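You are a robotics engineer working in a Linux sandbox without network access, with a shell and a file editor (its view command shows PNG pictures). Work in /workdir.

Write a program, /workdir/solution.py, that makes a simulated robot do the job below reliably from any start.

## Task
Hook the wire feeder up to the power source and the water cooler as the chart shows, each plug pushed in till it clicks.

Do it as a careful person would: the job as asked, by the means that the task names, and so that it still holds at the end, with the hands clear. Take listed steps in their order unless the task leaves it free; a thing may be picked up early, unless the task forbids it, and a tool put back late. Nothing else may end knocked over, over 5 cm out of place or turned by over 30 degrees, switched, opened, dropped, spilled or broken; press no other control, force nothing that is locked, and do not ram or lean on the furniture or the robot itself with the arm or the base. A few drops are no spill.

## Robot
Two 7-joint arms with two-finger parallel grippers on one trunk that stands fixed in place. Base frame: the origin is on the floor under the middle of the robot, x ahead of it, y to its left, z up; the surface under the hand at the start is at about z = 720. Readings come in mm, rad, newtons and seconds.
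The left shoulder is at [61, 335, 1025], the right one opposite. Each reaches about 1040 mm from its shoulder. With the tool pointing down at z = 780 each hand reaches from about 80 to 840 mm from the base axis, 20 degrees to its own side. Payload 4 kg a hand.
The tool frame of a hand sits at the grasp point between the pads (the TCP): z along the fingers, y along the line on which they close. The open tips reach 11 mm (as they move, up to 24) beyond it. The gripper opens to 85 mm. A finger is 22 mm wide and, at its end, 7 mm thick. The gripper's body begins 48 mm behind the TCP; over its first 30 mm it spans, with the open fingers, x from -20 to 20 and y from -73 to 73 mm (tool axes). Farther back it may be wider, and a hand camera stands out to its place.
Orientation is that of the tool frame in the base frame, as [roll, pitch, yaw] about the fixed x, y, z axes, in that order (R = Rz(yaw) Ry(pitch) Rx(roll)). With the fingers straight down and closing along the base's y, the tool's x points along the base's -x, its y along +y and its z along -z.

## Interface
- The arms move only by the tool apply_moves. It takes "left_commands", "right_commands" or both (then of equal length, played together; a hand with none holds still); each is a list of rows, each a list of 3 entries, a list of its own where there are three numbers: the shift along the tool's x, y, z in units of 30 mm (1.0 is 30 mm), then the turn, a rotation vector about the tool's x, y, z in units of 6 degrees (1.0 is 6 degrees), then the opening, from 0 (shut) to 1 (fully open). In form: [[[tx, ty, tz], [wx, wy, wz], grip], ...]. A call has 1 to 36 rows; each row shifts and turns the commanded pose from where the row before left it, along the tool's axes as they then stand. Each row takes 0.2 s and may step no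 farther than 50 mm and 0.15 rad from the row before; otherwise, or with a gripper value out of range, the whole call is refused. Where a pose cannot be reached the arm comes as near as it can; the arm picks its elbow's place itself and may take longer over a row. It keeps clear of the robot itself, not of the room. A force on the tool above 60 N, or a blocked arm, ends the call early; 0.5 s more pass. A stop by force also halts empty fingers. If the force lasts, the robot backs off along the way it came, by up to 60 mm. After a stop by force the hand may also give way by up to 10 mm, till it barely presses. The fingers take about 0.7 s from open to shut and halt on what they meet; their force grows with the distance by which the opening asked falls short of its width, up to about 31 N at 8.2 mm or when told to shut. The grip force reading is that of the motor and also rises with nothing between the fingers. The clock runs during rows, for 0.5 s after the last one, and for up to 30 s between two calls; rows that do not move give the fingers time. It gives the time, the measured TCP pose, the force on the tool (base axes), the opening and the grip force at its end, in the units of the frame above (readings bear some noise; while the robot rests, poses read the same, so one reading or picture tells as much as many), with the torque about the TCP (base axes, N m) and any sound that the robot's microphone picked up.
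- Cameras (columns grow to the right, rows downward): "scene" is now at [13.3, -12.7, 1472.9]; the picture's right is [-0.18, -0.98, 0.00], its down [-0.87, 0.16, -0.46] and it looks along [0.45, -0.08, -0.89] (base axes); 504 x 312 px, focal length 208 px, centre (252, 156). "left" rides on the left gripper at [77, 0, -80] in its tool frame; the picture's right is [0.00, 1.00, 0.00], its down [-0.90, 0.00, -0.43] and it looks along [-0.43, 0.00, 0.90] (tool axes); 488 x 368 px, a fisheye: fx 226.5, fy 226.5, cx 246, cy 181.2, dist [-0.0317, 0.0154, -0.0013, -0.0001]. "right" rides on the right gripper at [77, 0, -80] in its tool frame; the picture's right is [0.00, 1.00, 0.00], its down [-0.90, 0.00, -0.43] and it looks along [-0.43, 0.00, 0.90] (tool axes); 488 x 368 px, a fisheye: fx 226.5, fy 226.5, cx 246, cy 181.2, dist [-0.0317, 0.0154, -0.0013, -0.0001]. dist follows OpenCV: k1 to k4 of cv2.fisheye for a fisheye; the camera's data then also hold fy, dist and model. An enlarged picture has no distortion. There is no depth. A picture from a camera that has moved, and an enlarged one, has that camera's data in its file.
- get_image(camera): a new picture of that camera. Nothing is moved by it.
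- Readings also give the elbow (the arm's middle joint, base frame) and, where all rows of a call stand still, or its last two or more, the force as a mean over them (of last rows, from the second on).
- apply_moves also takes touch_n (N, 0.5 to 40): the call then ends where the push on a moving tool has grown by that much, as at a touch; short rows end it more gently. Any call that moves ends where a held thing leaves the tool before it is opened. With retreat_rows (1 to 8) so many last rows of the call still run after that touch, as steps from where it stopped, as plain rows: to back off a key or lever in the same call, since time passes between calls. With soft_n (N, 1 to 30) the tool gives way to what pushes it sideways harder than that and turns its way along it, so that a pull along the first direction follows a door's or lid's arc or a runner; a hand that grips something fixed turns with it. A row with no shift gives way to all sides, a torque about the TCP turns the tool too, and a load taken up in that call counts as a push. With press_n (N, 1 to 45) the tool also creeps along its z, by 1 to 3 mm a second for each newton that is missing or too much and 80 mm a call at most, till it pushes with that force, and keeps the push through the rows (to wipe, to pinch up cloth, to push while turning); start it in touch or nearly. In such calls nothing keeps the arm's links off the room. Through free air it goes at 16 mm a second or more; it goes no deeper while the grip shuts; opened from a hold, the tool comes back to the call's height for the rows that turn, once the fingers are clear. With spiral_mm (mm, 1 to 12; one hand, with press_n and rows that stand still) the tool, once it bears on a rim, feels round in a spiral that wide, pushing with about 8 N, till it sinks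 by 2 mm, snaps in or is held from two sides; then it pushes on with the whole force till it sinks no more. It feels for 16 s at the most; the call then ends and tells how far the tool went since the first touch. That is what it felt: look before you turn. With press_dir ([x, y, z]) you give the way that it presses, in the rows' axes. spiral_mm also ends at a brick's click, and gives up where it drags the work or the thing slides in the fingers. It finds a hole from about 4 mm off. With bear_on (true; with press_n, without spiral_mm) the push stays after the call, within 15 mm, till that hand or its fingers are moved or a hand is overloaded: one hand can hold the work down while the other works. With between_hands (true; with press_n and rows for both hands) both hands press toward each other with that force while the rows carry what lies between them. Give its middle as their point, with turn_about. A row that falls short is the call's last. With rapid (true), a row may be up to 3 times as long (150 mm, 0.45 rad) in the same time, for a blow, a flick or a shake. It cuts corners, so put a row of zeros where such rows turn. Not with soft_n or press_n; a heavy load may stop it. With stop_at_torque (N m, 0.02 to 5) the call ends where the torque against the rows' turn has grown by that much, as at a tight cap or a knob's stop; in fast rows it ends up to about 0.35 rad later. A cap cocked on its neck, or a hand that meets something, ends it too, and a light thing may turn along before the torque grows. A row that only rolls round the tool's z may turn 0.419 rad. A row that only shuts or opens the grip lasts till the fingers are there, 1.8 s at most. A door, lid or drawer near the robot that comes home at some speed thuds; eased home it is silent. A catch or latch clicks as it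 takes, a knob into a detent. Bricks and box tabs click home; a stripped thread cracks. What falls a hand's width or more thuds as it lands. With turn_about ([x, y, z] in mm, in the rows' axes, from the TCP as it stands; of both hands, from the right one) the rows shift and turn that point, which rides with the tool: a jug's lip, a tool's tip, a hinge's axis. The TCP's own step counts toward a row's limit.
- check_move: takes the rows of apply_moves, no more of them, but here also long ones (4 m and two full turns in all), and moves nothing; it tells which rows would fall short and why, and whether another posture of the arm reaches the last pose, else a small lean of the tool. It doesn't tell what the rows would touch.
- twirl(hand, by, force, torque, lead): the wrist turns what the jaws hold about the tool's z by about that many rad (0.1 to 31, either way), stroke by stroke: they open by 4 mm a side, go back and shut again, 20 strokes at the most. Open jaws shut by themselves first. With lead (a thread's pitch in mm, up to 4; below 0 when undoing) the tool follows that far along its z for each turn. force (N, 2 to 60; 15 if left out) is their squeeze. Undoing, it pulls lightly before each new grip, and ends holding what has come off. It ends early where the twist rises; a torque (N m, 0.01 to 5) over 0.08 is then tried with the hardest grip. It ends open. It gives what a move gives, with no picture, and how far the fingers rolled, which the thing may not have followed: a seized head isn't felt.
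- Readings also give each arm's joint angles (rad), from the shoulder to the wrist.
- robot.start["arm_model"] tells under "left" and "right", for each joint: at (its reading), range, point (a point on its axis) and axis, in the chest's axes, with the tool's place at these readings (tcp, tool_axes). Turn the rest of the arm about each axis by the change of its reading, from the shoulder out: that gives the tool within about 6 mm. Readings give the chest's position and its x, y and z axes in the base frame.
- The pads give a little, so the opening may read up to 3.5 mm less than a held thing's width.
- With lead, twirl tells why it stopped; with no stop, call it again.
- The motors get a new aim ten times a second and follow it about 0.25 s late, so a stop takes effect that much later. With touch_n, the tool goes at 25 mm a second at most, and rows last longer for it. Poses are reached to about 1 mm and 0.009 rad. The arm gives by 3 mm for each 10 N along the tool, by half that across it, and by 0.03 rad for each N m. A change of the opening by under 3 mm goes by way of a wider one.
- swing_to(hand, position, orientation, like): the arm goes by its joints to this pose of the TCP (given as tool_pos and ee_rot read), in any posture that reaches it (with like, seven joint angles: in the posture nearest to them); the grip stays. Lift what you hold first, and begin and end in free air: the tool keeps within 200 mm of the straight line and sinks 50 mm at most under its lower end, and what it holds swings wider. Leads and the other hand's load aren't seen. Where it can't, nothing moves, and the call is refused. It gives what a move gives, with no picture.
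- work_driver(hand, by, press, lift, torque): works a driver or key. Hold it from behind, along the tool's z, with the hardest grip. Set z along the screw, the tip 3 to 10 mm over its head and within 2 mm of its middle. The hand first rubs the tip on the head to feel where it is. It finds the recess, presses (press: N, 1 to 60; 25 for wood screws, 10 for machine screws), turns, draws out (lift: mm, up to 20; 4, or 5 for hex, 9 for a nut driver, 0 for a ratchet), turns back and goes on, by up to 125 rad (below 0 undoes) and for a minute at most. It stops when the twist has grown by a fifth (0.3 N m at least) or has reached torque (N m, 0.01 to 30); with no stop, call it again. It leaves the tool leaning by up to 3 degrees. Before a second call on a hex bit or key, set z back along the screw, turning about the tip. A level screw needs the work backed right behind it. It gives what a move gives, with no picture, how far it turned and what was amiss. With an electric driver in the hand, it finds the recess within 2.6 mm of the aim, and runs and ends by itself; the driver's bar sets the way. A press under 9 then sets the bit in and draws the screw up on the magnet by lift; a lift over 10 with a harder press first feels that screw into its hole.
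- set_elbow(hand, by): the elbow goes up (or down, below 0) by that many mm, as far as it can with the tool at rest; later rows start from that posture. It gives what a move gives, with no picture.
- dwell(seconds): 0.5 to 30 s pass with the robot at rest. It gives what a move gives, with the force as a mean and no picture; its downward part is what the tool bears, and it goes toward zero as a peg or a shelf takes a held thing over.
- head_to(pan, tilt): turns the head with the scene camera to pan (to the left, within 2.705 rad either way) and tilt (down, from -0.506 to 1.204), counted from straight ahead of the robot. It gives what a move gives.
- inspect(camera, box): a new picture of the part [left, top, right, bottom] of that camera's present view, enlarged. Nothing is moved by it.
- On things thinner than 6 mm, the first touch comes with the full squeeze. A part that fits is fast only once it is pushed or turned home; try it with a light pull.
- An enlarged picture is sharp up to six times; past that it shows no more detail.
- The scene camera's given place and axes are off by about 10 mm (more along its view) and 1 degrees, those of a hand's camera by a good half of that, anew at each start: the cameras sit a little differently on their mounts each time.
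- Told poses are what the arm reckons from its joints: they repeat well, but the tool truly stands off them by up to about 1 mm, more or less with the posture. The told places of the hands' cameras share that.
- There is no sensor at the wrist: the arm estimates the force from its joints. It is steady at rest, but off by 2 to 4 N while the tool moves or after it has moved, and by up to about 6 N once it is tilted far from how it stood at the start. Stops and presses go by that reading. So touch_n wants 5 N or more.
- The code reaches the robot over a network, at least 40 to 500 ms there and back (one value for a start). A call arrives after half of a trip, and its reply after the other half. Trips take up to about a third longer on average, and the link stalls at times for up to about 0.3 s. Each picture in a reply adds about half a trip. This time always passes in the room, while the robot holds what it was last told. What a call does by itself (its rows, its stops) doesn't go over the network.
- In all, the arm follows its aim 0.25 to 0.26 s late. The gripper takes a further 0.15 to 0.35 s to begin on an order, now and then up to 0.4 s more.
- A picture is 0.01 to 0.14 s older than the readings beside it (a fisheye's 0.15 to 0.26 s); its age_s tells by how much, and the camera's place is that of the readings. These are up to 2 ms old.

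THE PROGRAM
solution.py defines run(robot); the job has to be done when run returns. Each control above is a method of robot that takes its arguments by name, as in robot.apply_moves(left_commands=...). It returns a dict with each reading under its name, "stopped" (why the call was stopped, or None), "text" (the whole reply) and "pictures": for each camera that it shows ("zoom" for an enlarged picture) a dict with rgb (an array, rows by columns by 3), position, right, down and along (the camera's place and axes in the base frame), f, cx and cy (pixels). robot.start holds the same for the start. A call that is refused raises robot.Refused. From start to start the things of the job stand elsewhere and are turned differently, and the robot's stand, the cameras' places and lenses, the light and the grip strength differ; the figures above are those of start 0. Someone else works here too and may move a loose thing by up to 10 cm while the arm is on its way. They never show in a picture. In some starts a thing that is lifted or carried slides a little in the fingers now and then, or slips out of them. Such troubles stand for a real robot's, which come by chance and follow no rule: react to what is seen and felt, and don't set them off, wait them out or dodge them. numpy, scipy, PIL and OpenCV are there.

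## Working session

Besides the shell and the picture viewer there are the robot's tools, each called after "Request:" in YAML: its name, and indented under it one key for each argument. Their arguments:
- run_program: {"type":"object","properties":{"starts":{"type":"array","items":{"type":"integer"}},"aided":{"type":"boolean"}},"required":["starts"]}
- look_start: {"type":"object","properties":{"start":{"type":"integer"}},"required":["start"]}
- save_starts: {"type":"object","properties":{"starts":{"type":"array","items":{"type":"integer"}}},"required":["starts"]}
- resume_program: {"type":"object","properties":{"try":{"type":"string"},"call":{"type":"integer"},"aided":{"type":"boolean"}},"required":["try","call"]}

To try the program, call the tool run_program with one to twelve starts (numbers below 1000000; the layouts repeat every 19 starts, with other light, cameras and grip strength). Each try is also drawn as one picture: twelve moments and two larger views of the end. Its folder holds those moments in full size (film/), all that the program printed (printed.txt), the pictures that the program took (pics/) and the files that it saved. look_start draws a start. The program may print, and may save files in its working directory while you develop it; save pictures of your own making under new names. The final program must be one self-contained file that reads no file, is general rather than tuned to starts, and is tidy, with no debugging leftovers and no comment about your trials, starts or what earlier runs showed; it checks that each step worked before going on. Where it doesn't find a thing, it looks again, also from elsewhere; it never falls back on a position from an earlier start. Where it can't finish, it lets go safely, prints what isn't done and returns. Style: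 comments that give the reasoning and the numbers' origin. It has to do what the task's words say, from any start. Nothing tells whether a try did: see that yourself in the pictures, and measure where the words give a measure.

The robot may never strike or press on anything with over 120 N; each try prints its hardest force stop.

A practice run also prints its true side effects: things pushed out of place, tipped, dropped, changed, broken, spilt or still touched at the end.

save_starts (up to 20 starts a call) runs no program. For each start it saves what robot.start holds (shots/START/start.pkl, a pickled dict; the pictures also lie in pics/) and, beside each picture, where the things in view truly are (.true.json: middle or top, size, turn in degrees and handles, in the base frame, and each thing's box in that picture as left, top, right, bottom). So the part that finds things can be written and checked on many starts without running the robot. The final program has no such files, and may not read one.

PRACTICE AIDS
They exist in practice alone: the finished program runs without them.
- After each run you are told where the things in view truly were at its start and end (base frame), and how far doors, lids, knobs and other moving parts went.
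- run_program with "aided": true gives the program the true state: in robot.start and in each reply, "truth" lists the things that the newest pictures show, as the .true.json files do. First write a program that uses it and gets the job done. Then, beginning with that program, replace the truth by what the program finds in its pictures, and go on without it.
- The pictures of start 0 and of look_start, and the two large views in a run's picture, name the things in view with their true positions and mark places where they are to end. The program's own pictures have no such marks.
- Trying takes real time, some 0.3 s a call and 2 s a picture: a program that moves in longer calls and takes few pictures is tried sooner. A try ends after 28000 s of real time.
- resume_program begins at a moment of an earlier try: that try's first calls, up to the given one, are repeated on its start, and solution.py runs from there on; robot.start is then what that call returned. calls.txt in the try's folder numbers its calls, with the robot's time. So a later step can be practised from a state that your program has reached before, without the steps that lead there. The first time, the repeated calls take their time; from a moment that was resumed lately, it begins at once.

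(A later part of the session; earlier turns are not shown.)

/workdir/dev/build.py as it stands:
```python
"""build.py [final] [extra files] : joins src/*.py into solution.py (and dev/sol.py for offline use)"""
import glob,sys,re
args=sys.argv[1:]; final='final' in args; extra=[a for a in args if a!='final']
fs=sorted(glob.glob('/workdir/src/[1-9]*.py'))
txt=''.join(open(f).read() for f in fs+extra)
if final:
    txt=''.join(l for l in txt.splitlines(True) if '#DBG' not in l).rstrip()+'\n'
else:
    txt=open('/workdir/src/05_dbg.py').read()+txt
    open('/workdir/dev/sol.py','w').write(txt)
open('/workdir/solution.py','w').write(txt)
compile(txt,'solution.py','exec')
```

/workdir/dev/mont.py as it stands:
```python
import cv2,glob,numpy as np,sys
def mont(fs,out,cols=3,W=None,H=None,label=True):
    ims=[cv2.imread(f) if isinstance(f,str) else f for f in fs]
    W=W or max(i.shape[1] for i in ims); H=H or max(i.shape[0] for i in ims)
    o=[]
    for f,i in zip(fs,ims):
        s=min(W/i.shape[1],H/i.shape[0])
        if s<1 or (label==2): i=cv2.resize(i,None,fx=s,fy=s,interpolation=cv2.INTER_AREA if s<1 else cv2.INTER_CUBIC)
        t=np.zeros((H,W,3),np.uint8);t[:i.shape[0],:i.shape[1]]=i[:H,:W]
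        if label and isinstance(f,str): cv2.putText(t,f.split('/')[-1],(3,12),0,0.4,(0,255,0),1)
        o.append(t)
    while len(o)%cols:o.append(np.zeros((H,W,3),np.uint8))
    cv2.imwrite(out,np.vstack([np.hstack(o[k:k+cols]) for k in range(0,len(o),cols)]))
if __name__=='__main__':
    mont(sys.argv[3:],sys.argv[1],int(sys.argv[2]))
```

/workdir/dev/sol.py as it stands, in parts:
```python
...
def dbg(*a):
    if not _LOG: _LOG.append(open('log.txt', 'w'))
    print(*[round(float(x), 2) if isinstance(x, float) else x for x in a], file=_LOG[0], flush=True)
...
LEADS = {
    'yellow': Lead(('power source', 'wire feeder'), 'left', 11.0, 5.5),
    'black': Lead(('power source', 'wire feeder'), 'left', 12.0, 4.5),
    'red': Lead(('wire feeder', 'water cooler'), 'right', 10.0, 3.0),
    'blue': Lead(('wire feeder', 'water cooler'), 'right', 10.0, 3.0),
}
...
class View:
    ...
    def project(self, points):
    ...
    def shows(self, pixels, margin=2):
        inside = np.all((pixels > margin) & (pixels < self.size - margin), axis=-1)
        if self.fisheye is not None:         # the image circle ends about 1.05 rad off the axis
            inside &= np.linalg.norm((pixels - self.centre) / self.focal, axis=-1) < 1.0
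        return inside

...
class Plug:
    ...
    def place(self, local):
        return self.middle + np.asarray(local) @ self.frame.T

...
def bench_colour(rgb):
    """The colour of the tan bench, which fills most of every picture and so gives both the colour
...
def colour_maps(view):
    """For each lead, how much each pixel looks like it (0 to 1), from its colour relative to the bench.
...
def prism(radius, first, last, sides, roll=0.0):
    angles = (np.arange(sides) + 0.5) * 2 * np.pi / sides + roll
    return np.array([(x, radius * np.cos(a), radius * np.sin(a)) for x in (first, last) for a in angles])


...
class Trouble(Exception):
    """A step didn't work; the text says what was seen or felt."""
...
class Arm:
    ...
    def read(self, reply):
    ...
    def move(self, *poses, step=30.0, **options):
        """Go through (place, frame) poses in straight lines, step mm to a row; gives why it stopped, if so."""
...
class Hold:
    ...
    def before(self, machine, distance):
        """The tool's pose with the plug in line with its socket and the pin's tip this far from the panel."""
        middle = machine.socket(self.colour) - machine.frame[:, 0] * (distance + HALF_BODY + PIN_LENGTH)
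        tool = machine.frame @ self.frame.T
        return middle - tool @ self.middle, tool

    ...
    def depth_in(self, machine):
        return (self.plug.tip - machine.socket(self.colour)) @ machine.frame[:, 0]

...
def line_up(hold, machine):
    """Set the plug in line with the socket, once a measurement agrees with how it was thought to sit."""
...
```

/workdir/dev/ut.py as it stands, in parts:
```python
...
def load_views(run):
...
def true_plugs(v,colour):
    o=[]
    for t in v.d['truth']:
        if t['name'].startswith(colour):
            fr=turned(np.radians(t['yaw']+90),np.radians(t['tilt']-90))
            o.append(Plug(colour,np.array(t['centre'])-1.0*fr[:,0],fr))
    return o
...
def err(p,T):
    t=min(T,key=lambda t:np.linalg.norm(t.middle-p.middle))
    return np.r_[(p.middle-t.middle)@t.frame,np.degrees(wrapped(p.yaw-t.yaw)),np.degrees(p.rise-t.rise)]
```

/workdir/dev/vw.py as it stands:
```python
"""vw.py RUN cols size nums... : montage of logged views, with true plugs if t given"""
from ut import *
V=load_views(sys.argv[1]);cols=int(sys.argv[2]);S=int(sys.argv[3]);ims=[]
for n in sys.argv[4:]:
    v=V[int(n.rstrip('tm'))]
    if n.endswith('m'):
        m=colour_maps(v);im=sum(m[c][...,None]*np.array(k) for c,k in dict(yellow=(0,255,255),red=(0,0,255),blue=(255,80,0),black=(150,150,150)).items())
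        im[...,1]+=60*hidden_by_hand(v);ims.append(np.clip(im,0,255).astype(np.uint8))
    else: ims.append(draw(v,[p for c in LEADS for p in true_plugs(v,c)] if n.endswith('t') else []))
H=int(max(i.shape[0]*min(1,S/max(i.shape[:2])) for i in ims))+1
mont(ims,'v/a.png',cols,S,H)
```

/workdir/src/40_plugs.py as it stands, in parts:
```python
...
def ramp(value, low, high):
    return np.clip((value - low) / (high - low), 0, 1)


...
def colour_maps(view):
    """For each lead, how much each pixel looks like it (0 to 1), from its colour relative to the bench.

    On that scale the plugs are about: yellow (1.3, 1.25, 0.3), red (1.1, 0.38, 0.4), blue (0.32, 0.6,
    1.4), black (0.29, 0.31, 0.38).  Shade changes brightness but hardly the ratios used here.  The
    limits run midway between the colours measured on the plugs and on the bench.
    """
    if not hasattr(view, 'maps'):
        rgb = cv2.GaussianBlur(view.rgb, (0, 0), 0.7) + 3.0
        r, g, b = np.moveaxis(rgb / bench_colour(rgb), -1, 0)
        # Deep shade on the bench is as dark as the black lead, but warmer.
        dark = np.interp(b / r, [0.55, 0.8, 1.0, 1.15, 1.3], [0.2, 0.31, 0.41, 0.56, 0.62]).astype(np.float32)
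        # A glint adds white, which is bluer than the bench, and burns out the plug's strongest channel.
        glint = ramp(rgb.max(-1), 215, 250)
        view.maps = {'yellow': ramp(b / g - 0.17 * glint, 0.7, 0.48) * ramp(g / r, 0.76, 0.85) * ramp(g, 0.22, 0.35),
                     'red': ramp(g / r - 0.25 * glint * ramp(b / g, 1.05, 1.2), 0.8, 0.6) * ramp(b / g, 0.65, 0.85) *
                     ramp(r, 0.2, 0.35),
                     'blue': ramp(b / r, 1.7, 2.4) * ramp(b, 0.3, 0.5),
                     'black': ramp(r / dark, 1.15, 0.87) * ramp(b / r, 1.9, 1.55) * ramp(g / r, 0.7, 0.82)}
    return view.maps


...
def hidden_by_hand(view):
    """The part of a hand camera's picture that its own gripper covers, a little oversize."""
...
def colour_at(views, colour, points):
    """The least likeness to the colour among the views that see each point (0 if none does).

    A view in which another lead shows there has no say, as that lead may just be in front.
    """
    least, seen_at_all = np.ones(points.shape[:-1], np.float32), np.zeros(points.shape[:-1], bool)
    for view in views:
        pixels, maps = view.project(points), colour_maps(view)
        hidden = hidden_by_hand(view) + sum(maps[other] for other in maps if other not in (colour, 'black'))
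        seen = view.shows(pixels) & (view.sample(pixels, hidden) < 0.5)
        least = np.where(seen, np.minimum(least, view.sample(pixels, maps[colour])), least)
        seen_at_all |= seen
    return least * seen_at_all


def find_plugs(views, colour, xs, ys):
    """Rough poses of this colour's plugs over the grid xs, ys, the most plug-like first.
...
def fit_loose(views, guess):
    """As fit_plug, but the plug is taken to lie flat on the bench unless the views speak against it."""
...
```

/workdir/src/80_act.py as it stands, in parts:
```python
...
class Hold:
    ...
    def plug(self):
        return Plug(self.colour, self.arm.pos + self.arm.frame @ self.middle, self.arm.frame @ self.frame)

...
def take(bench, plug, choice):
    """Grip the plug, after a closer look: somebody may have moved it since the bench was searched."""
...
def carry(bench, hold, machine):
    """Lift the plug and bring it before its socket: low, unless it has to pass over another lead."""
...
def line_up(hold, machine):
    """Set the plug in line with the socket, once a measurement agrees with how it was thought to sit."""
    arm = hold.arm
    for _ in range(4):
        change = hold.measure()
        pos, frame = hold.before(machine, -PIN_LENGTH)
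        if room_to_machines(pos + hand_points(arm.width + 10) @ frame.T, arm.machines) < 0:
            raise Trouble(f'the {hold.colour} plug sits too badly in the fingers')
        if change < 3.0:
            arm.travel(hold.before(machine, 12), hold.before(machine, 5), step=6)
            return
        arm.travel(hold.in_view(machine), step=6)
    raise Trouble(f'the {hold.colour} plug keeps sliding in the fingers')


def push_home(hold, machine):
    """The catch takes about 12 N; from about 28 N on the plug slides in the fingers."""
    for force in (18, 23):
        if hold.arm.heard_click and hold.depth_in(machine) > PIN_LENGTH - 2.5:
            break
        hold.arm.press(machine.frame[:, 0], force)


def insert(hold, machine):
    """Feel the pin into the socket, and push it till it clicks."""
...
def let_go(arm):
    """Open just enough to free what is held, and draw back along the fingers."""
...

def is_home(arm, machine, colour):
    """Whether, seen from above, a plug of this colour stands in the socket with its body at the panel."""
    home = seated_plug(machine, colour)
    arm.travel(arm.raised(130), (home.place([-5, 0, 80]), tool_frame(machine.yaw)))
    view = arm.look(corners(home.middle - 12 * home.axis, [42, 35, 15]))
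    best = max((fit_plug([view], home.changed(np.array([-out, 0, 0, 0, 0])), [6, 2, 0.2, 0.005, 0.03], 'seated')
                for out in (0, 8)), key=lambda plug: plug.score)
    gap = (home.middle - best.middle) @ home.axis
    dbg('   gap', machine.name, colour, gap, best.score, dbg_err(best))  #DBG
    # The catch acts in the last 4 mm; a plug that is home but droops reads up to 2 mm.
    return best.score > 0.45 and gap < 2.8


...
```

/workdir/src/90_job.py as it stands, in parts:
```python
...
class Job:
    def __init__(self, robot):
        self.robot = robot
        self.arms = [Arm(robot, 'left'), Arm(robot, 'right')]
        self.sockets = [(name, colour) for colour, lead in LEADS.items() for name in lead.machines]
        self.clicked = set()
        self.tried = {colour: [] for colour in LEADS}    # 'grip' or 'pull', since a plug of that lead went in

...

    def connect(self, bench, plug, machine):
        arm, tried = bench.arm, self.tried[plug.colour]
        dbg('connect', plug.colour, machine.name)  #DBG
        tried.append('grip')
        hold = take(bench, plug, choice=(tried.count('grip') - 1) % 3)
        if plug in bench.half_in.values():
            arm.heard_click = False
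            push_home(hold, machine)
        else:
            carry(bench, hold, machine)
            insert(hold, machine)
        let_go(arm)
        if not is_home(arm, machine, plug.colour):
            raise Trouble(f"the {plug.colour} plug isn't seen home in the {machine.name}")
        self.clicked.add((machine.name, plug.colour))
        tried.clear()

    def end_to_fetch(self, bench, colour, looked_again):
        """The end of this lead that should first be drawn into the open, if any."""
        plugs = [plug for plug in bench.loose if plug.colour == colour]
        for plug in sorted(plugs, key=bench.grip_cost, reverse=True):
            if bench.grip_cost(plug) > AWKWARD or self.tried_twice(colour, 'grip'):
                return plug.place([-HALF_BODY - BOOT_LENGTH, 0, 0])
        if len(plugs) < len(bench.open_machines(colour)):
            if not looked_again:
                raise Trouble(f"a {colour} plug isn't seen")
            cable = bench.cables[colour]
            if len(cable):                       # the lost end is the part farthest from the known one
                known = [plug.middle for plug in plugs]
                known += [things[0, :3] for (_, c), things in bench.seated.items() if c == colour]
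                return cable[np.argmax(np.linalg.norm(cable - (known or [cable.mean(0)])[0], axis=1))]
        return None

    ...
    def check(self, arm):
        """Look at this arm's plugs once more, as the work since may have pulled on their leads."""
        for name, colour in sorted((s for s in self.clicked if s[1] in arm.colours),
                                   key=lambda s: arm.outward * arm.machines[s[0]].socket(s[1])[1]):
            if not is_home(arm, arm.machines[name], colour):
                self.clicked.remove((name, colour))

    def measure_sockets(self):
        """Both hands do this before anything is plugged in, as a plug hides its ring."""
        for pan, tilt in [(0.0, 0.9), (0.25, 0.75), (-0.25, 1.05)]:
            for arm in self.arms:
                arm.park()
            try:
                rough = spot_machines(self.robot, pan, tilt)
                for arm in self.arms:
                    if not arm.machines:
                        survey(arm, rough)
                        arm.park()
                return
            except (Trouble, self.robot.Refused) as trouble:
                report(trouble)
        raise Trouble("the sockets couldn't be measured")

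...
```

View /workdir/v/a.png

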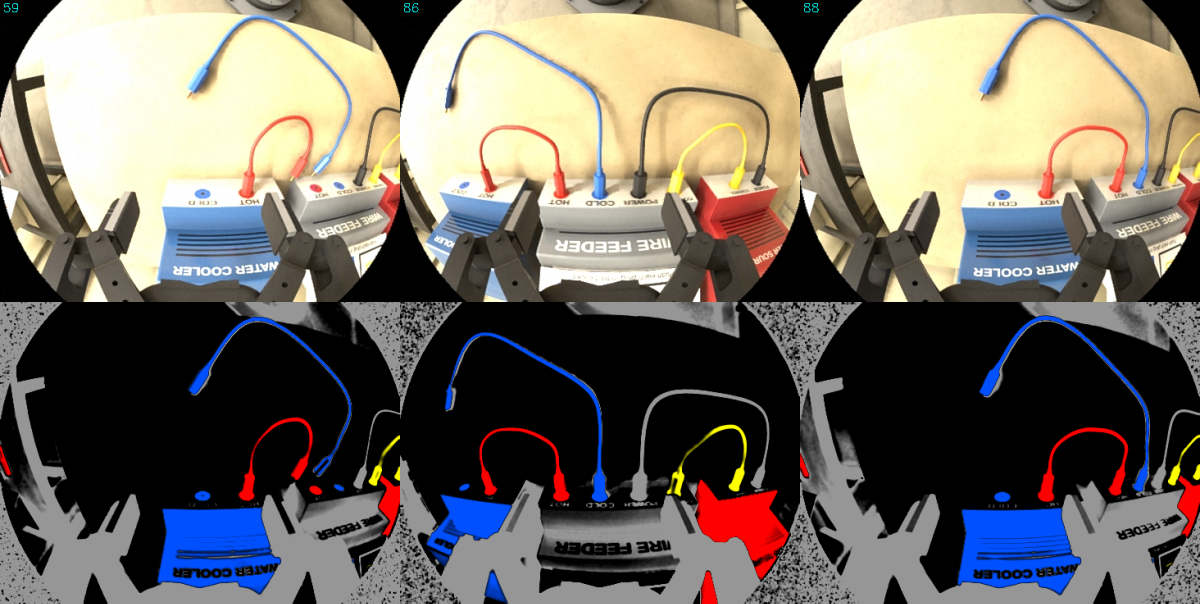

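View /workdir/v/b.png

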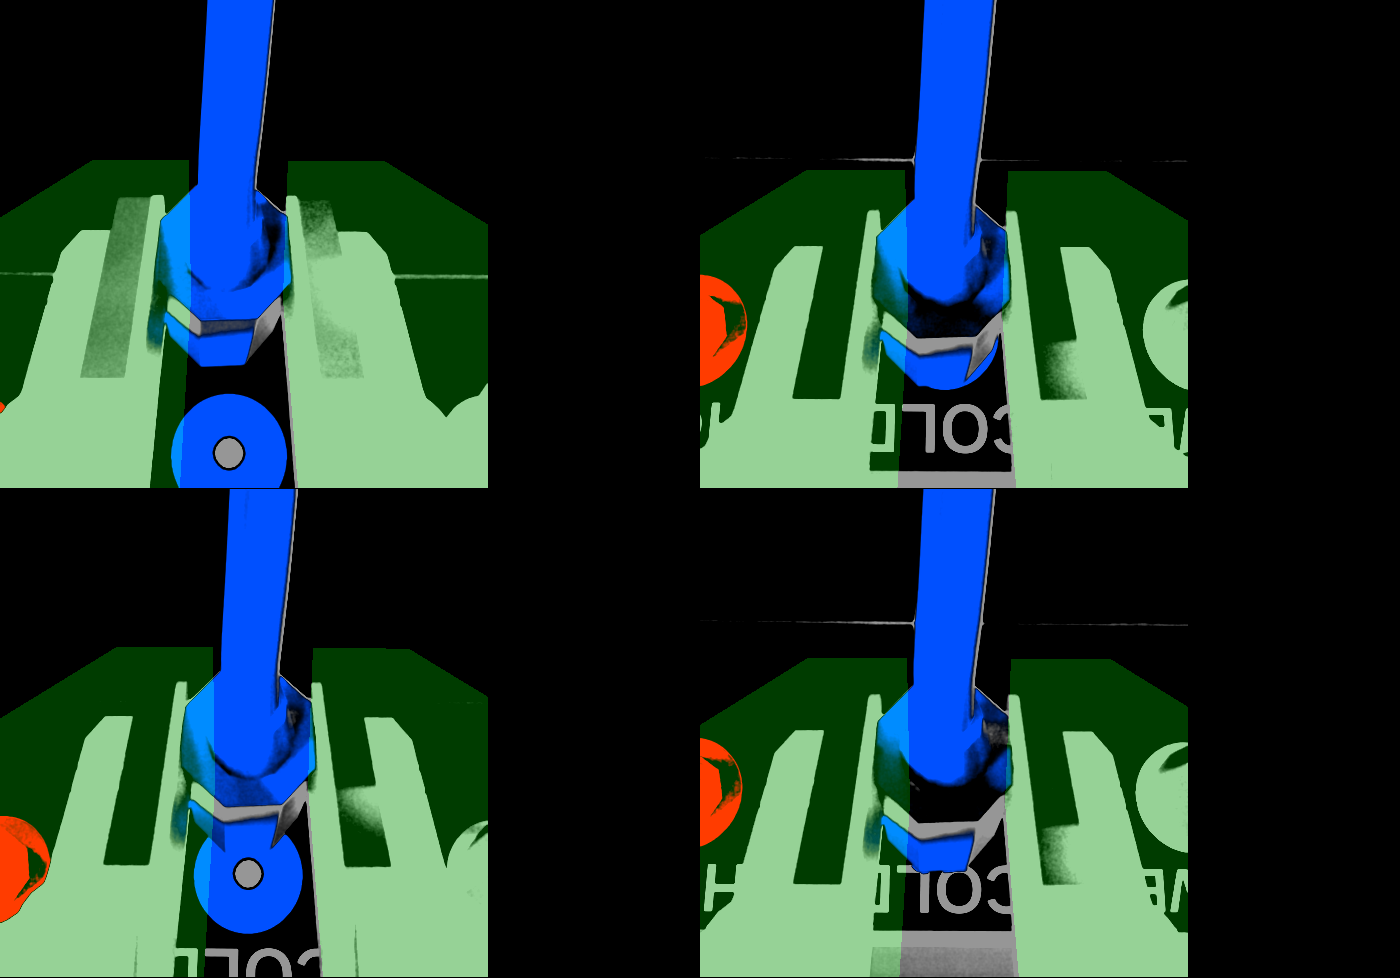

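```bash
cd /workdir; cat dev/ut.py; python3 dev/vw.py 019_start64 2 600 75t 76t 77t 78t; cat > dev/t_blue.py <<'E'
from ut import *
def rel(v):
    rgb = cv2.GaussianBlur(v.rgb, (0, 0), 0.7) + 3.0
    return rgb, rgb/bench_colour(rgb)
V=load_views('019_start64')
for n in (59,86,88,76,78):
    v=V[n];rgb,R=rel(v);m=colour_maps(v)['blue'];print(n,bench_colour(rgb))
    for p in true_plugs(v,'blue'):
        mask=np.zeros(R.shape[:2],np.uint8)
        uv=v.project(p.place(prism(p.radius-2,-18,18,8)))
        if not v.shows(uv).all():continue
        cv2.fillConvexPoly(mask,cv2.convexHull((uv-0.5).round().astype(np.int32)),1)
        bad=(mask>0)&(m<0.5)
        print(' ',p.middle.round(),mask.sum(),bad.sum())
        S=np.c_[rgb[bad],R[bad],R[bad][:,2]/R[bad][:,0]]
        if len(S):
            S=S[np.argsort(S[:,2])];print(S[np.linspace(0,len(S)-1,7).astype(int)])
E
cd dev; cd ..; python3 dev/t_blue.py
```

```text
import sys,pickle,time
sys.path.insert(0,'/workdir/dev')
from sol import *
from mont import mont
def load_views(run):
    out={}
    with open(f'/workdir/runs/{run}/views.pkl','rb') as f:
        while True:
            try:d=pickle.load(f)
            except EOFError:break
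            pic=d['pic'];pic['rgb']=cv2.imdecode(np.frombuffer(pic['png'],np.uint8),1)[:,:,::-1]
            v=View(pic,d.get('mount'));v.d=d;v.num=d['num']
            if 'side' in d:
                v.tool_pos,v.tool_frame,v.opening=d['pos'],d['frame'],d['width'];v.side=d['side']
                v.machines={k:Machine(k,*m) for k,m in d['machines'].items()}
            out[d['num']]=v
    return out
def true_plugs(v,colour):
    o=[]
    for t in v.d['truth']:
        if t['name'].startswith(colour):
            fr=turned(np.radians(t['yaw']+90),np.radians(t['tilt']-90))
            o.append(Plug(colour,np.array(t['centre'])-1.0*fr[:,0],fr))
    return o
def draw(v,plugs,scale=1,im=None,col=(0,255,0)):
    if im is None: im=cv2.resize(np.clip(v.rgb,0,255).astype(np.uint8)[:,:,::-1],None,fx=scale,fy=scale,interpolation=cv2.INTER_CUBIC).copy()
    for p in plugs:
        for P in (prism(p.radius/np.cos(np.pi/8),-HALF_BODY,HALF_BODY,8),prism(LEADS[p.colour].pin_radius,HALF_BODY,HALF_BODY+PIN_LENGTH,16)):
            uv=v.project(p.place(P))*scale-0.5
            cv2.polylines(im,[cv2.convexHull((uv*8).astype(np.int32))],True,col,1,cv2.LINE_AA,3)
    if hasattr(v,'num'):cv2.putText(im,str(v.num),(3,14),0,0.5,(255,255,0),1)
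    return im
def err(p,T):
    t=min(T,key=lambda t:np.linalg.norm(t.middle-p.middle))
    return np.r_[(p.middle-t.middle)@t.frame,np.degrees(wrapped(p.yaw-t.yaw)),np.degrees(p.rise-t.rise)]
59 [312.13 278.19 212.95]
  [ 522. -343.  729.] 321 31
[[ 88.77  94.11 113.33   0.28   0.34   0.53   1.87]
 [190.21 247.45 254.4    0.61   0.89   1.19   1.96]
 [195.4  250.46 255.67   0.63   0.9    1.2    1.92]
 [191.8  251.18 256.03   0.61   0.9    1.2    1.96]
 [187.36 249.79 256.72   0.6    0.9    1.21   2.01]
 [192.47 249.44 257.08   0.62   0.9    1.21   1.96]
 [185.33 247.   257.57   0.59   0.89   1.21   2.04]]
  [680. -72. 731.] 162 83
[[162.22 191.79 220.71   0.52   0.69   1.04   1.99]
 [181.81 235.39 253.7    0.58   0.85   1.19   2.05]
 [205.85 245.39 256.54   0.66   0.88   1.2    1.83]
 [213.55 252.5  257.13   0.68   0.91   1.21   1.76]
 [220.97 255.89 257.88   0.71   0.92   1.21   1.71]
 [224.22 257.   257.93   0.72   0.92   1.21   1.69]
 [223.67 257.8  257.99   0.72   0.93   1.21   1.69]]
86 [295.95 254.06 180.21]
  [ 524. -356.  729.] 170 29
[[ 62.56  64.24  74.25   0.21   0.25   0.41   1.95]
 [207.28 222.77 233.65   0.7    0.88   1.3    1.85]
 [215.79 227.27 234.13   0.73   0.89   1.3    1.78]
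 [218.   229.85 236.84   0.74   0.9    1.31   1.78]
 [225.43 239.38 246.44   0.76   0.94   1.37   1.8 ]
 [234.46 248.94 253.71   0.79   0.98   1.41   1.78]
 [244.93 256.64 256.45   0.83   1.01   1.42   1.72]]
  [693. -30. 770.] 272 12
[[114.79 115.39 119.23   0.39   0.45   0.66   1.71]
 [114.03 116.85 120.91   0.39   0.46   0.67   1.74]
 [115.54 120.61 126.59   0.39   0.47   0.7    1.8 ]
 [117.13 120.92 129.05   0.4    0.48   0.72   1.81]
 [116.68 120.8  129.61   0.39   0.48   0.72   1.82]
 [117.21 121.78 130.18   0.4    0.48   0.72   1.82]
 [125.42 128.59 141.23   0.42   0.51   0.78   1.85]]
88 [295.14 258.4  190.79]
  [ 524. -356.  729.] 318 38
[[ 66.51  63.52  63.2    0.23   0.25   0.33   1.47]
 [ 77.93  74.76  74.08   0.26   0.29   0.39   1.47]
 [ 64.37  67.88  76.95   0.22   0.26   0.4    1.85]
 [ 88.28  84.45  83.47   0.3    0.33   0.44   1.46]
 [ 63.89  71.29  87.36   0.22   0.28   0.46   2.12]
 [101.23  96.51  92.27   0.34   0.37   0.48   1.41]
 [ 85.18  91.61 107.64   0.29   0.35   0.56   1.95]]
  [693. -30. 770.] 170 11
[[131.02 125.74 128.75   0.44   0.49   0.67   1.52]
 [127.8  125.87 133.71   0.43   0.49   0.7    1.62]
 [139.4  138.69 145.2    0.47   0.54   0.76   1.61]
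 [136.84 143.42 159.7    0.46   0.56   0.84   1.81]
 [134.64 143.84 166.18   0.46   0.56   0.87   1.91]
 [140.63 148.9  169.21   0.48   0.58   0.89   1.86]
 [137.31 147.06 173.34   0.47   0.57   0.91   1.95]]
76 [246.96 218.29 174.39]
  [599. -31. 773.] 12460 5813
[[ 17.67  24.63  37.19   0.07   0.11   0.21   2.98]
 [ 31.27  35.89  51.77   0.13   0.16   0.3    2.34]
 [ 21.01  33.34  54.62   0.09   0.15   0.31   3.68]
 [ 34.19  39.93  59.91   0.14   0.18   0.34   2.48]
 [ 40.59  49.07  69.2    0.16   0.22   0.4    2.41]
 [111.28 108.8  104.95   0.45   0.5    0.6    1.34]
 [122.52 136.17 176.5    0.5    0.62   1.01   2.04]]
78 [252.65 222.8  176.99]
  [598. -30. 774.] 12456 6715
[[ 10.39  15.03  23.32   0.04   0.07   0.13   3.2 ]
 [ 28.16  34.05  46.35   0.11   0.15   0.26   2.35]
 [ 29.72  36.15  49.54   0.12   0.16   0.28   2.38]
 [ 38.93  42.31  53.69   0.15   0.19   0.3    1.97]
 [ 42.6   50.39  65.21   0.17   0.23   0.37   2.18]
 [109.06 106.6  104.76   0.43   0.48   0.59   1.37]
 [137.02 152.96 195.38   0.54   0.69   1.1    2.04]]
```

View /workdir/v/a.png

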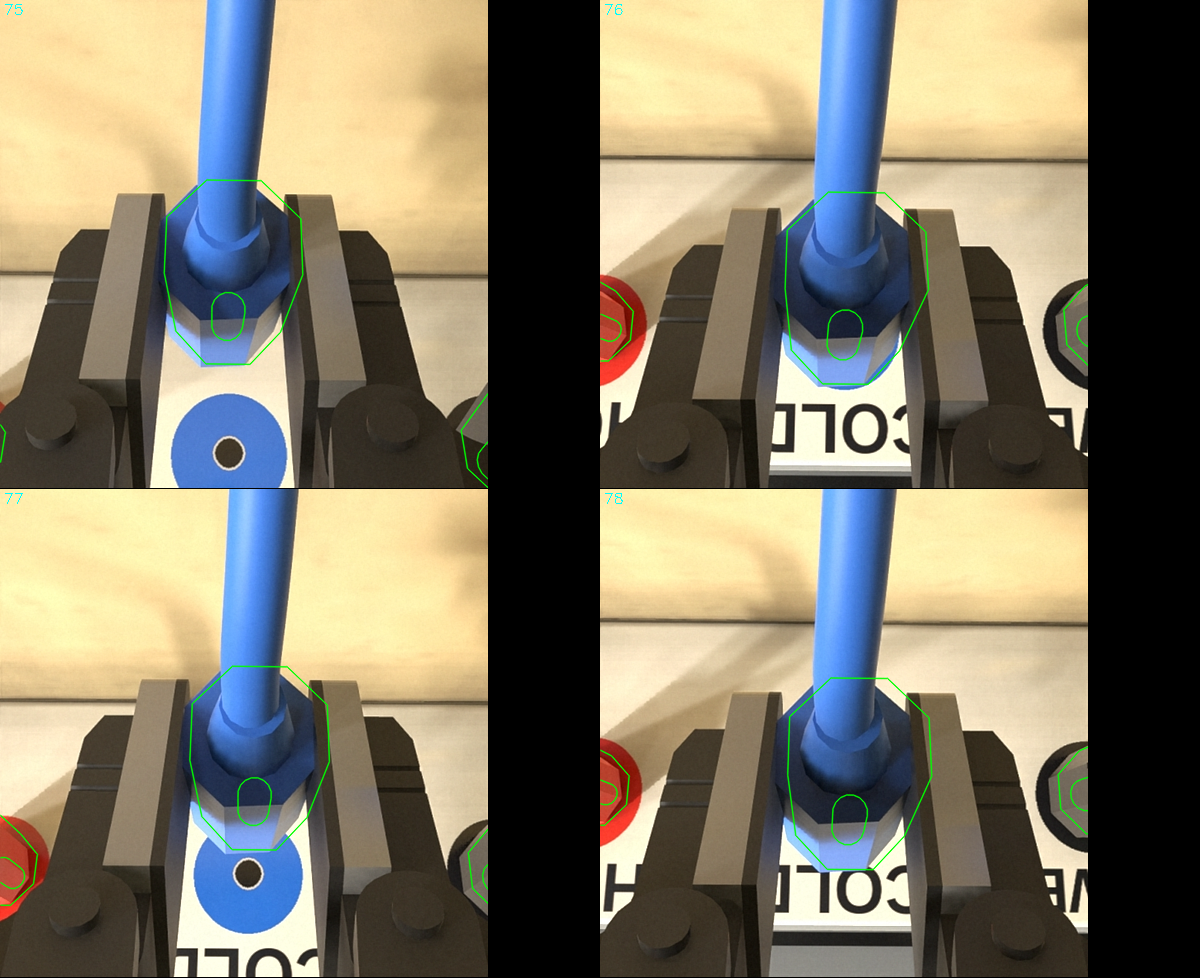

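```bash
cd /workdir; cat dev/t_found.py; python3 dev/t_bench.py -v 019_start64:59,60,61:cr,py,pk,fy,fk 019_start64:86,87,88:cr,fr,fb,py,pk,fy,fk | grep -v "yellow\|black"; nproc
```

```text
import glob,re,numpy as np
num=r'-?\d+\.?\d*(?:e-?\d+)?'
T=[];F=[]
for d in sorted(glob.glob('runs/01[2-9]_start*')):
    side=None;v=0
    for l in open(d+'/log.txt'):
        s=l.split()
        if s and s[0]=='view':v=int(s[1])
        if s and s[0]=='bench':side=s[1]
        if s and s[0]=='found' and (s[1] in('yellow','black'))==(side=='left'):
            n=[float(x) for x in re.findall(num,l)]
            if len(n)<10:continue
            (T if np.linalg.norm(n[7:10])<14 else F).append((round(n[0]+n[1],2),n[0],n[1],s[1],d[5:],v,n[2:5],round(np.linalg.norm(n[7:10]))))
T.sort();F.sort(reverse=True)
print(len(T),len(F));print(np.percentile([t[0] for t in T],[1,5,25,50]))
for t in [t for t in T if t[4]!='015_start109'][:10]:print('T',t)
for t in F[:12]:print('F',t)
   found red 1.23 0.84 [ 687.51 -135.85  729.61] [-19.27  -0.05] ERR [ 2.4 -2.2 -0.4 -0.3 -0.1]
   found red 1.15 0.64 [ 699.01 -257.48  770.29] [-0.06  0.86] ERR [ 5.  -2.5  0.2 -0.1  0.9]
   found red 0.63 0.43 [ 666.29 -256.32  776.84] [174.98  23.99] ERR [ 27.9   3.7  -5.  175.   24. ]
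   found red 0.64 0.35 [ 660.22 -123.18  729.56] [149.94  -0.02] ERR [ 27.2   4.4  -0.4 168.9  -0. ]
   found blue 0.97 0.66 [ 522.8  -345.7   729.33] [-29.89  -0.12] ERR [ 0.7 -1.6  0.3  1.1 -0.1]
019_start64:59,60,61:cr,py,pk,fy,fk t2.3
   red [ 688. -136.  730.] -19 wire feeder 3.0 set()
   blue [ 523. -346.  729.] -30 water cooler 0.0 set()
   found red 1.17 0.52 [ 697.79 -259.29  770.16] [-2.26  7.69] ERR [ 3.9 -3.1 -0.4 -3.3  7.7]
   found red 1.16 0.5 [ 699.14 -102.86  768.44] [-0.41  3.83] ERR [ 5.1 -2.8 -0.9 -0.4  1.8]
   found blue 1.18 0.68 [700.09 -32.09 767.56] [0.01 3.68] ERR [ 5.9 -2.1 -2.8  0.   3.7]
   found blue 0.83 0.5 [ 523.51 -360.12  729.58] [-26.16  -0.17] ERR [ 0.5 -4.4  0.6 -0.2 -0.2]
   found blue 0.65 0.36 [666.56 -28.04 766.91] [167.51  -4.13] ERR [ 27.4   4.   -1.1 167.5  -4.1]
019_start64:86,87,88:cr,fr,fb,py,pk,fy,fk t2.3
2
```

```bash
cd /workdir; cat > dev/t_merit.py <<'E'
"""t_merit.py PREFIX... : merits of true and false finds, recomputed on the logged searches"""
from ut import *
import glob,sol,ast
from multiprocessing import Pool
cv2.setNumThreads(1)
def one(d):
    run=d.split('/')[-1];V=load_views(run);v=0;T=[];F=[]
    for l in open(d+'/log.txt'):
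        s=l.split()
        if s and s[0]=='view':v=int(s[1])
        if s and s[0]=='bench':
            side=s[1];vs=[V[k] for k in (v-2,v-1,v)];out=1 if side=='left' else -1;f=vs[0].machines['wire feeder']
            xs,ys=f.middle[0]+np.arange(-300,10,2.5),np.sort(f.middle[1]+out*np.arange(-150,560,2.5))
            clicked=ast.literal_eval(l.split(side,1)[1].strip())
            for c in [c for c,x in LEADS.items() if x.hand==side]:
                if sum(k==c for _,k in clicked)==2:continue
                tr=[p for x in vs for p in true_plugs(x,c)];tp=[]
                for p in tr:
                    if all(np.linalg.norm(p.middle-q.middle)>8 for q in tp):tp.append(p)
                fits=[(g,fit_loose(vs,g)) for g in find_plugs(vs,c,xs,ys)];used=set()
                for p in tp:
                    m=[(g.score+q.score,i) for i,(g,q) in enumerate(fits) if np.linalg.norm(q.middle-p.middle)<14]
                    used|={i for _,i in m}
                    if p.middle[2]<760:
                        b=max(m,default=(0,-1));e=err(fits[b[1]][1],[p]) if m else np.zeros(5)
                        T.append((round(b[0],2),c,run,v,p.middle.round().tolist(),e.round().tolist()))
                F+=[(round(g.score+q.score,2),c,run,v,q.middle.round().tolist()) for i,(g,q) in enumerate(fits) if i not in used]
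    return T,F
ds=sorted(sum([glob.glob(f'/workdir/runs/{a}*') for a in sys.argv[1:]],[]))
R=Pool(2).map(one,ds,1);T=sorted(sum([r[0] for r in R],[]));F=sorted(sum([r[1] for r in R],[]),reverse=True)
for c in LEADS:print(c,np.percentile([t[0] for t in T if t[1]==c],[0,2,10,50]))
for t in T[:8]:print('T',t)
for t in F[:6]:print('F',t)
E
export OMP_NUM_THREADS=1 OPENBLAS_NUM_THREADS=1; time python3 dev/t_merit.py 019 015_start64 015_start83
python3 - <<'E'
p='/workdir/src/40_plugs.py'; s=open(p).read()
s=s.replace("'blue': ramp(b / r, 1.7, 2.4) * ramp(b, 0.3, 0.5),","'blue': ramp(b / r, 1.7, 2.4) * ramp(b, 0.17, 0.3),")
s=s.replace("""    A view in which another lead shows there has no say, as that lead may just be in front.
""","""    A view has no say where it is burnt out, or shows another lead, which may just be in front.
""")
s=s.replace("""        hidden = hidden_by_hand(view) + sum(maps[other] for other in maps if other not in (colour, 'black'))
""","""        hidden = (hidden_by_hand(view) + (view.rgb[..., 1:].min(-1) > 235) +
                  sum(maps[other] for other in maps if other not in (colour, 'black')))
""")
open(p,'w').write(s)
E
python3 dev/build.py; time python3 dev/t_merit.py 019 015_start64 015_start83
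```

```text
yellow [1.68 1.73 1.8  1.99]
black [1.45 1.51 1.69 1.92]
red [1.65 1.73 1.88 2.06]
blue [0.   1.38 1.59 1.97]
T (0, 'blue', '019_start64', 61, [680.0, -72.0, 731.0], [0.0, 0.0, 0.0, 0.0, 0.0])
T (1.33, 'blue', '019_start64', 88, [524.0, -356.0, 729.0], [1.0, -4.0, 1.0, -0.0, -0.0])
T (1.33, 'blue', '019_start64', 91, [524.0, -356.0, 729.0], [2.0, -1.0, 1.0, 2.0, 0.0])
T (1.39, 'blue', '019_start64', 49, [541.0, -313.0, 729.0], [1.0, 0.0, 0.0, -3.0, -0.0])
T (1.4, 'blue', '015_start64', 61, [669.0, -89.0, 731.0], [3.0, -2.0, -1.0, -4.0, 6.0])
T (1.42, 'blue', '019_start64', 70, [680.0, -72.0, 731.0], [3.0, -2.0, -1.0, -3.0, 6.0])
T (1.43, 'blue', '019_start64', 55, [522.0, -343.0, 729.0], [3.0, -1.0, 0.0, -0.0, 0.0])
T (1.45, 'black', '015_start64', 30, [559.0, 17.0, 731.0], [1.0, -2.0, 0.0, 1.0, 0.0])
F (1.22, 'red', '015_start83', 51, [493.0, -240.0, 730.0])
F (1.22, 'red', '015_start64', 51, [503.0, -248.0, 730.0])
F (1.2, 'red', '015_start83', 64, [666.0, -260.0, 770.0])
F (1.18, 'red', '019_start207', 54, [487.0, -262.0, 729.0])
F (1.17, 'red', '015_start64', 61, [667.0, -99.0, 767.0])
F (1.16, 'red', '019_start239', 48, [497.0, -137.0, 730.0])
yellow [1.68 1.73 1.8  1.99]
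black [1.46 1.49 1.69 1.92]
red [1.65 1.73 1.88 2.06]
blue [1.42 1.51 1.67 1.98]
T (1.42, 'blue', '019_start64', 70, [680.0, -72.0, 731.0], [3.0, -2.0, -1.0, -3.0, 6.0])
T (1.45, 'blue', '019_start64', 49, [541.0, -313.0, 729.0], [1.0, 0.0, 0.0, -3.0, -0.0])
T (1.46, 'black', '015_start64', 24, [560.0, 21.0, 731.0], [2.0, -3.0, 0.0, 4.0, -0.0])
T (1.46, 'black', '015_start64', 30, [559.0, 17.0, 731.0], [1.0, -2.0, 0.0, 1.0, 0.0])
T (1.47, 'blue', '015_start64', 61, [669.0, -89.0, 731.0], [3.0, -2.0, -1.0, -4.0, 6.0])
T (1.5, 'black', '019_start64', 30, [559.0, 17.0, 731.0], [2.0, -1.0, 0.0, -1.0, -0.0])
T (1.51, 'black', '019_start64', 24, [560.0, 21.0, 731.0], [2.0, -2.0, 0.0, 2.0, -0.0])
T (1.52, 'blue', '019_start64', 88, [524.0, -356.0, 729.0], [2.0, -4.0, 1.0, -0.0, -0.0])
F (1.22, 'red', '015_start83', 51, [493.0, -240.0, 730.0])
F (1.22, 'red', '015_start64', 51, [503.0, -248.0, 730.0])
F (1.2, 'red', '015_start83', 64, [666.0, -260.0, 770.0])
F (1.18, 'red', '019_start207', 54, [487.0, -262.0, 729.0])
F (1.17, 'red', '015_start64', 61, [667.0, -99.0, 767.0])
F (1.16, 'red', '019_start239', 48, [497.0, -137.0, 730.0])
real	1m47.576s
user	2m48.645s
sys	0m6.178s

real	1m55.013s
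user	3m9.874s
sys	0m6.171s
```

```bash
cd /workdir; python3 - <<'E'
p='src/80_act.py'; s=open(p).read()
s=s.replace("""    raise Trouble(f'the {hold.colour} plug keeps sliding in the fingers')""","""    raise Trouble(f"the pictures don't agree on how the {hold.colour} plug sits in the fingers")""")
s=s.replace("def is_home(arm, machine, colour):","def is_home(arm, machine, colour, pushed_again):")
s=s.replace("""    # The catch acts in the last 4 mm; a plug that is home but droops reads up to 2 mm.
    return best.score > 0.45 and gap < 2.8
""","""    # A plug that is home but droops reads up to 2 mm.  One that has had a second push is home if it
    # is within the last 4 mm, where the catch acts.
    return best.score > 0.45 and gap < (4.0 if pushed_again else 2.8)
""")
open(p,'w').write(s)
p='src/90_job.py'; s=open(p).read()
s=s.replace("""        self.clicked = set()
""","""        self.clicked, self.pushed_again = set(), set()
""")
old=s[s.index("    def connect(self, bench, plug, machine):"):s.index("    def end_to_fetch")]
new='''    def is_home(self, arm, socket):
        return is_home(arm, arm.machines[socket[0]], socket[1], socket in self.pushed_again)

    def connect(self, bench, plug, machine):
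        arm, tried, socket = bench.arm, self.tried[plug.colour], (machine.name, plug.colour)
        dbg('connect', plug.colour, machine.name)  #DBG
        tried.append('grip')
        hold = take(bench, plug, choice=(tried.count('grip') - 1) % 3)
        if plug in bench.half_in.values():
            arm.heard_click = False
            push_home(hold, machine)
            self.pushed_again.add(socket)
        else:
            carry(bench, hold, machine)
            insert(hold, machine)
        let_go(arm)
        if not self.is_home(arm, socket):
            raise Trouble(f"the {plug.colour} plug isn't seen home in the {machine.name}")
        self.clicked.add(socket)
        tried.clear()

'''
s=s.replace(old,new)
old=s[s.index("        for name, colour in sorted((s for s in self.clicked if s[1] in arm.colours),"):s.index("    def measure_sockets")]
new='''        for socket in sorted((s for s in self.clicked if s[1] in arm.colours),
                             key=lambda s: arm.outward * arm.machines[s[0]].socket(s[1])[1]):
            if not self.is_home(arm, socket):
                self.clicked.remove(socket)

'''
s=s.replace(old,new)
open(p,'w').write(s)
E
cat dev/inject.py; python3 dev/build.py
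```

```text
# ---- development only: faults for testing the recovery ----
_rng = [None]
def _r(arm):
    if _rng[0] is None: _rng[0] = np.random.default_rng(int(abs(arm.mount[0]) * 1e6) % 100000)
    return _rng[0]
_carry, _take = carry, take
def carry(bench, hold, machine):
    arm = hold.arm; r = _r(arm); u = r.random()
    if u > 0.45: return _carry(bench, hold, machine)
    play = arm.play
    def faulty(rows, **o):
        arm.play = play
        k = int(r.integers(max(2, len(rows) // 4), len(rows) + 1))
        play(rows[:k], **o)
        w = arm.width
        dbg('TROUBLE injected', 'drop' if u < 0.25 else 'slide', k, len(rows))
        if u < 0.25:
            play([[[0, 0, 0], [0, 0, 0], (w + 20) / 85]] * 4)
        else:
            play([[[0, 0, 0], [0, 0, 0], (w + 0.3) / 85]] * 2 + [[[r.uniform(-.25, .25), 0, -0.1], [0, r.uniform(-1, 1), 0], (w + 0.3) / 85]])
            arm.aim_here()
        out = play([[[0, 0, 0], [0, 0, 0], 0.0]])
        return play(rows[k:], **o) if rows[k:] else out
    arm.play = faulty
    try: _carry(bench, hold, machine)
    finally: arm.play = play
def take(bench, plug, choice):
    r = _r(bench.arm)
    if r.random() < 0.15 and plug in bench.loose:
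        a, d = r.uniform(0, 6.28), r.uniform(10, 80)
        shift = np.array([np.cos(a), np.sin(a), 0]) * d
        dbg('TROUBLE injected stale', shift)
        plug.middle = plug.middle + shift
        bench.views = [v for v in bench.views]
        import copy
        for i, v in enumerate(bench.views):
            v = bench.views[i] = copy.copy(v); v.pos = v.pos + shift; v.tool_pos = v.tool_pos + shift
    return _take(bench, plug, choice)
```

```bash
cd /workdir; cat > dev/inject2.py <<'E'


# ---- development only: plugs left half in, and false alarms ----
_rng = [None]
def _r(arm):
    if _rng[0] is None: _rng[0] = np.random.default_rng(int(abs(arm.mount[0]) * 1e6) % 100000)
    return _rng[0]
_insert, _is_home = insert, is_home
def insert(hold, machine):
    arm = hold.arm; r = _r(arm)
    if r.random() > 0.25: return _insert(hold, machine)
    line_up(hold, machine)
    arm.move(hold.before(machine, -r.uniform(5, 9)), step=1.5, touch_n=7)
    dbg('TROUBLE injected half in', hold.depth_in(machine))
def is_home(arm, machine, colour, again):
    ok = _is_home(arm, machine, colour, again)
    if ok and not again and _r(arm).random() < 0.08:
        dbg('TROUBLE injected false alarm'); return False
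    return ok
E
python3 dev/build.py dev/inject2.py
```

```text
(no output)
```

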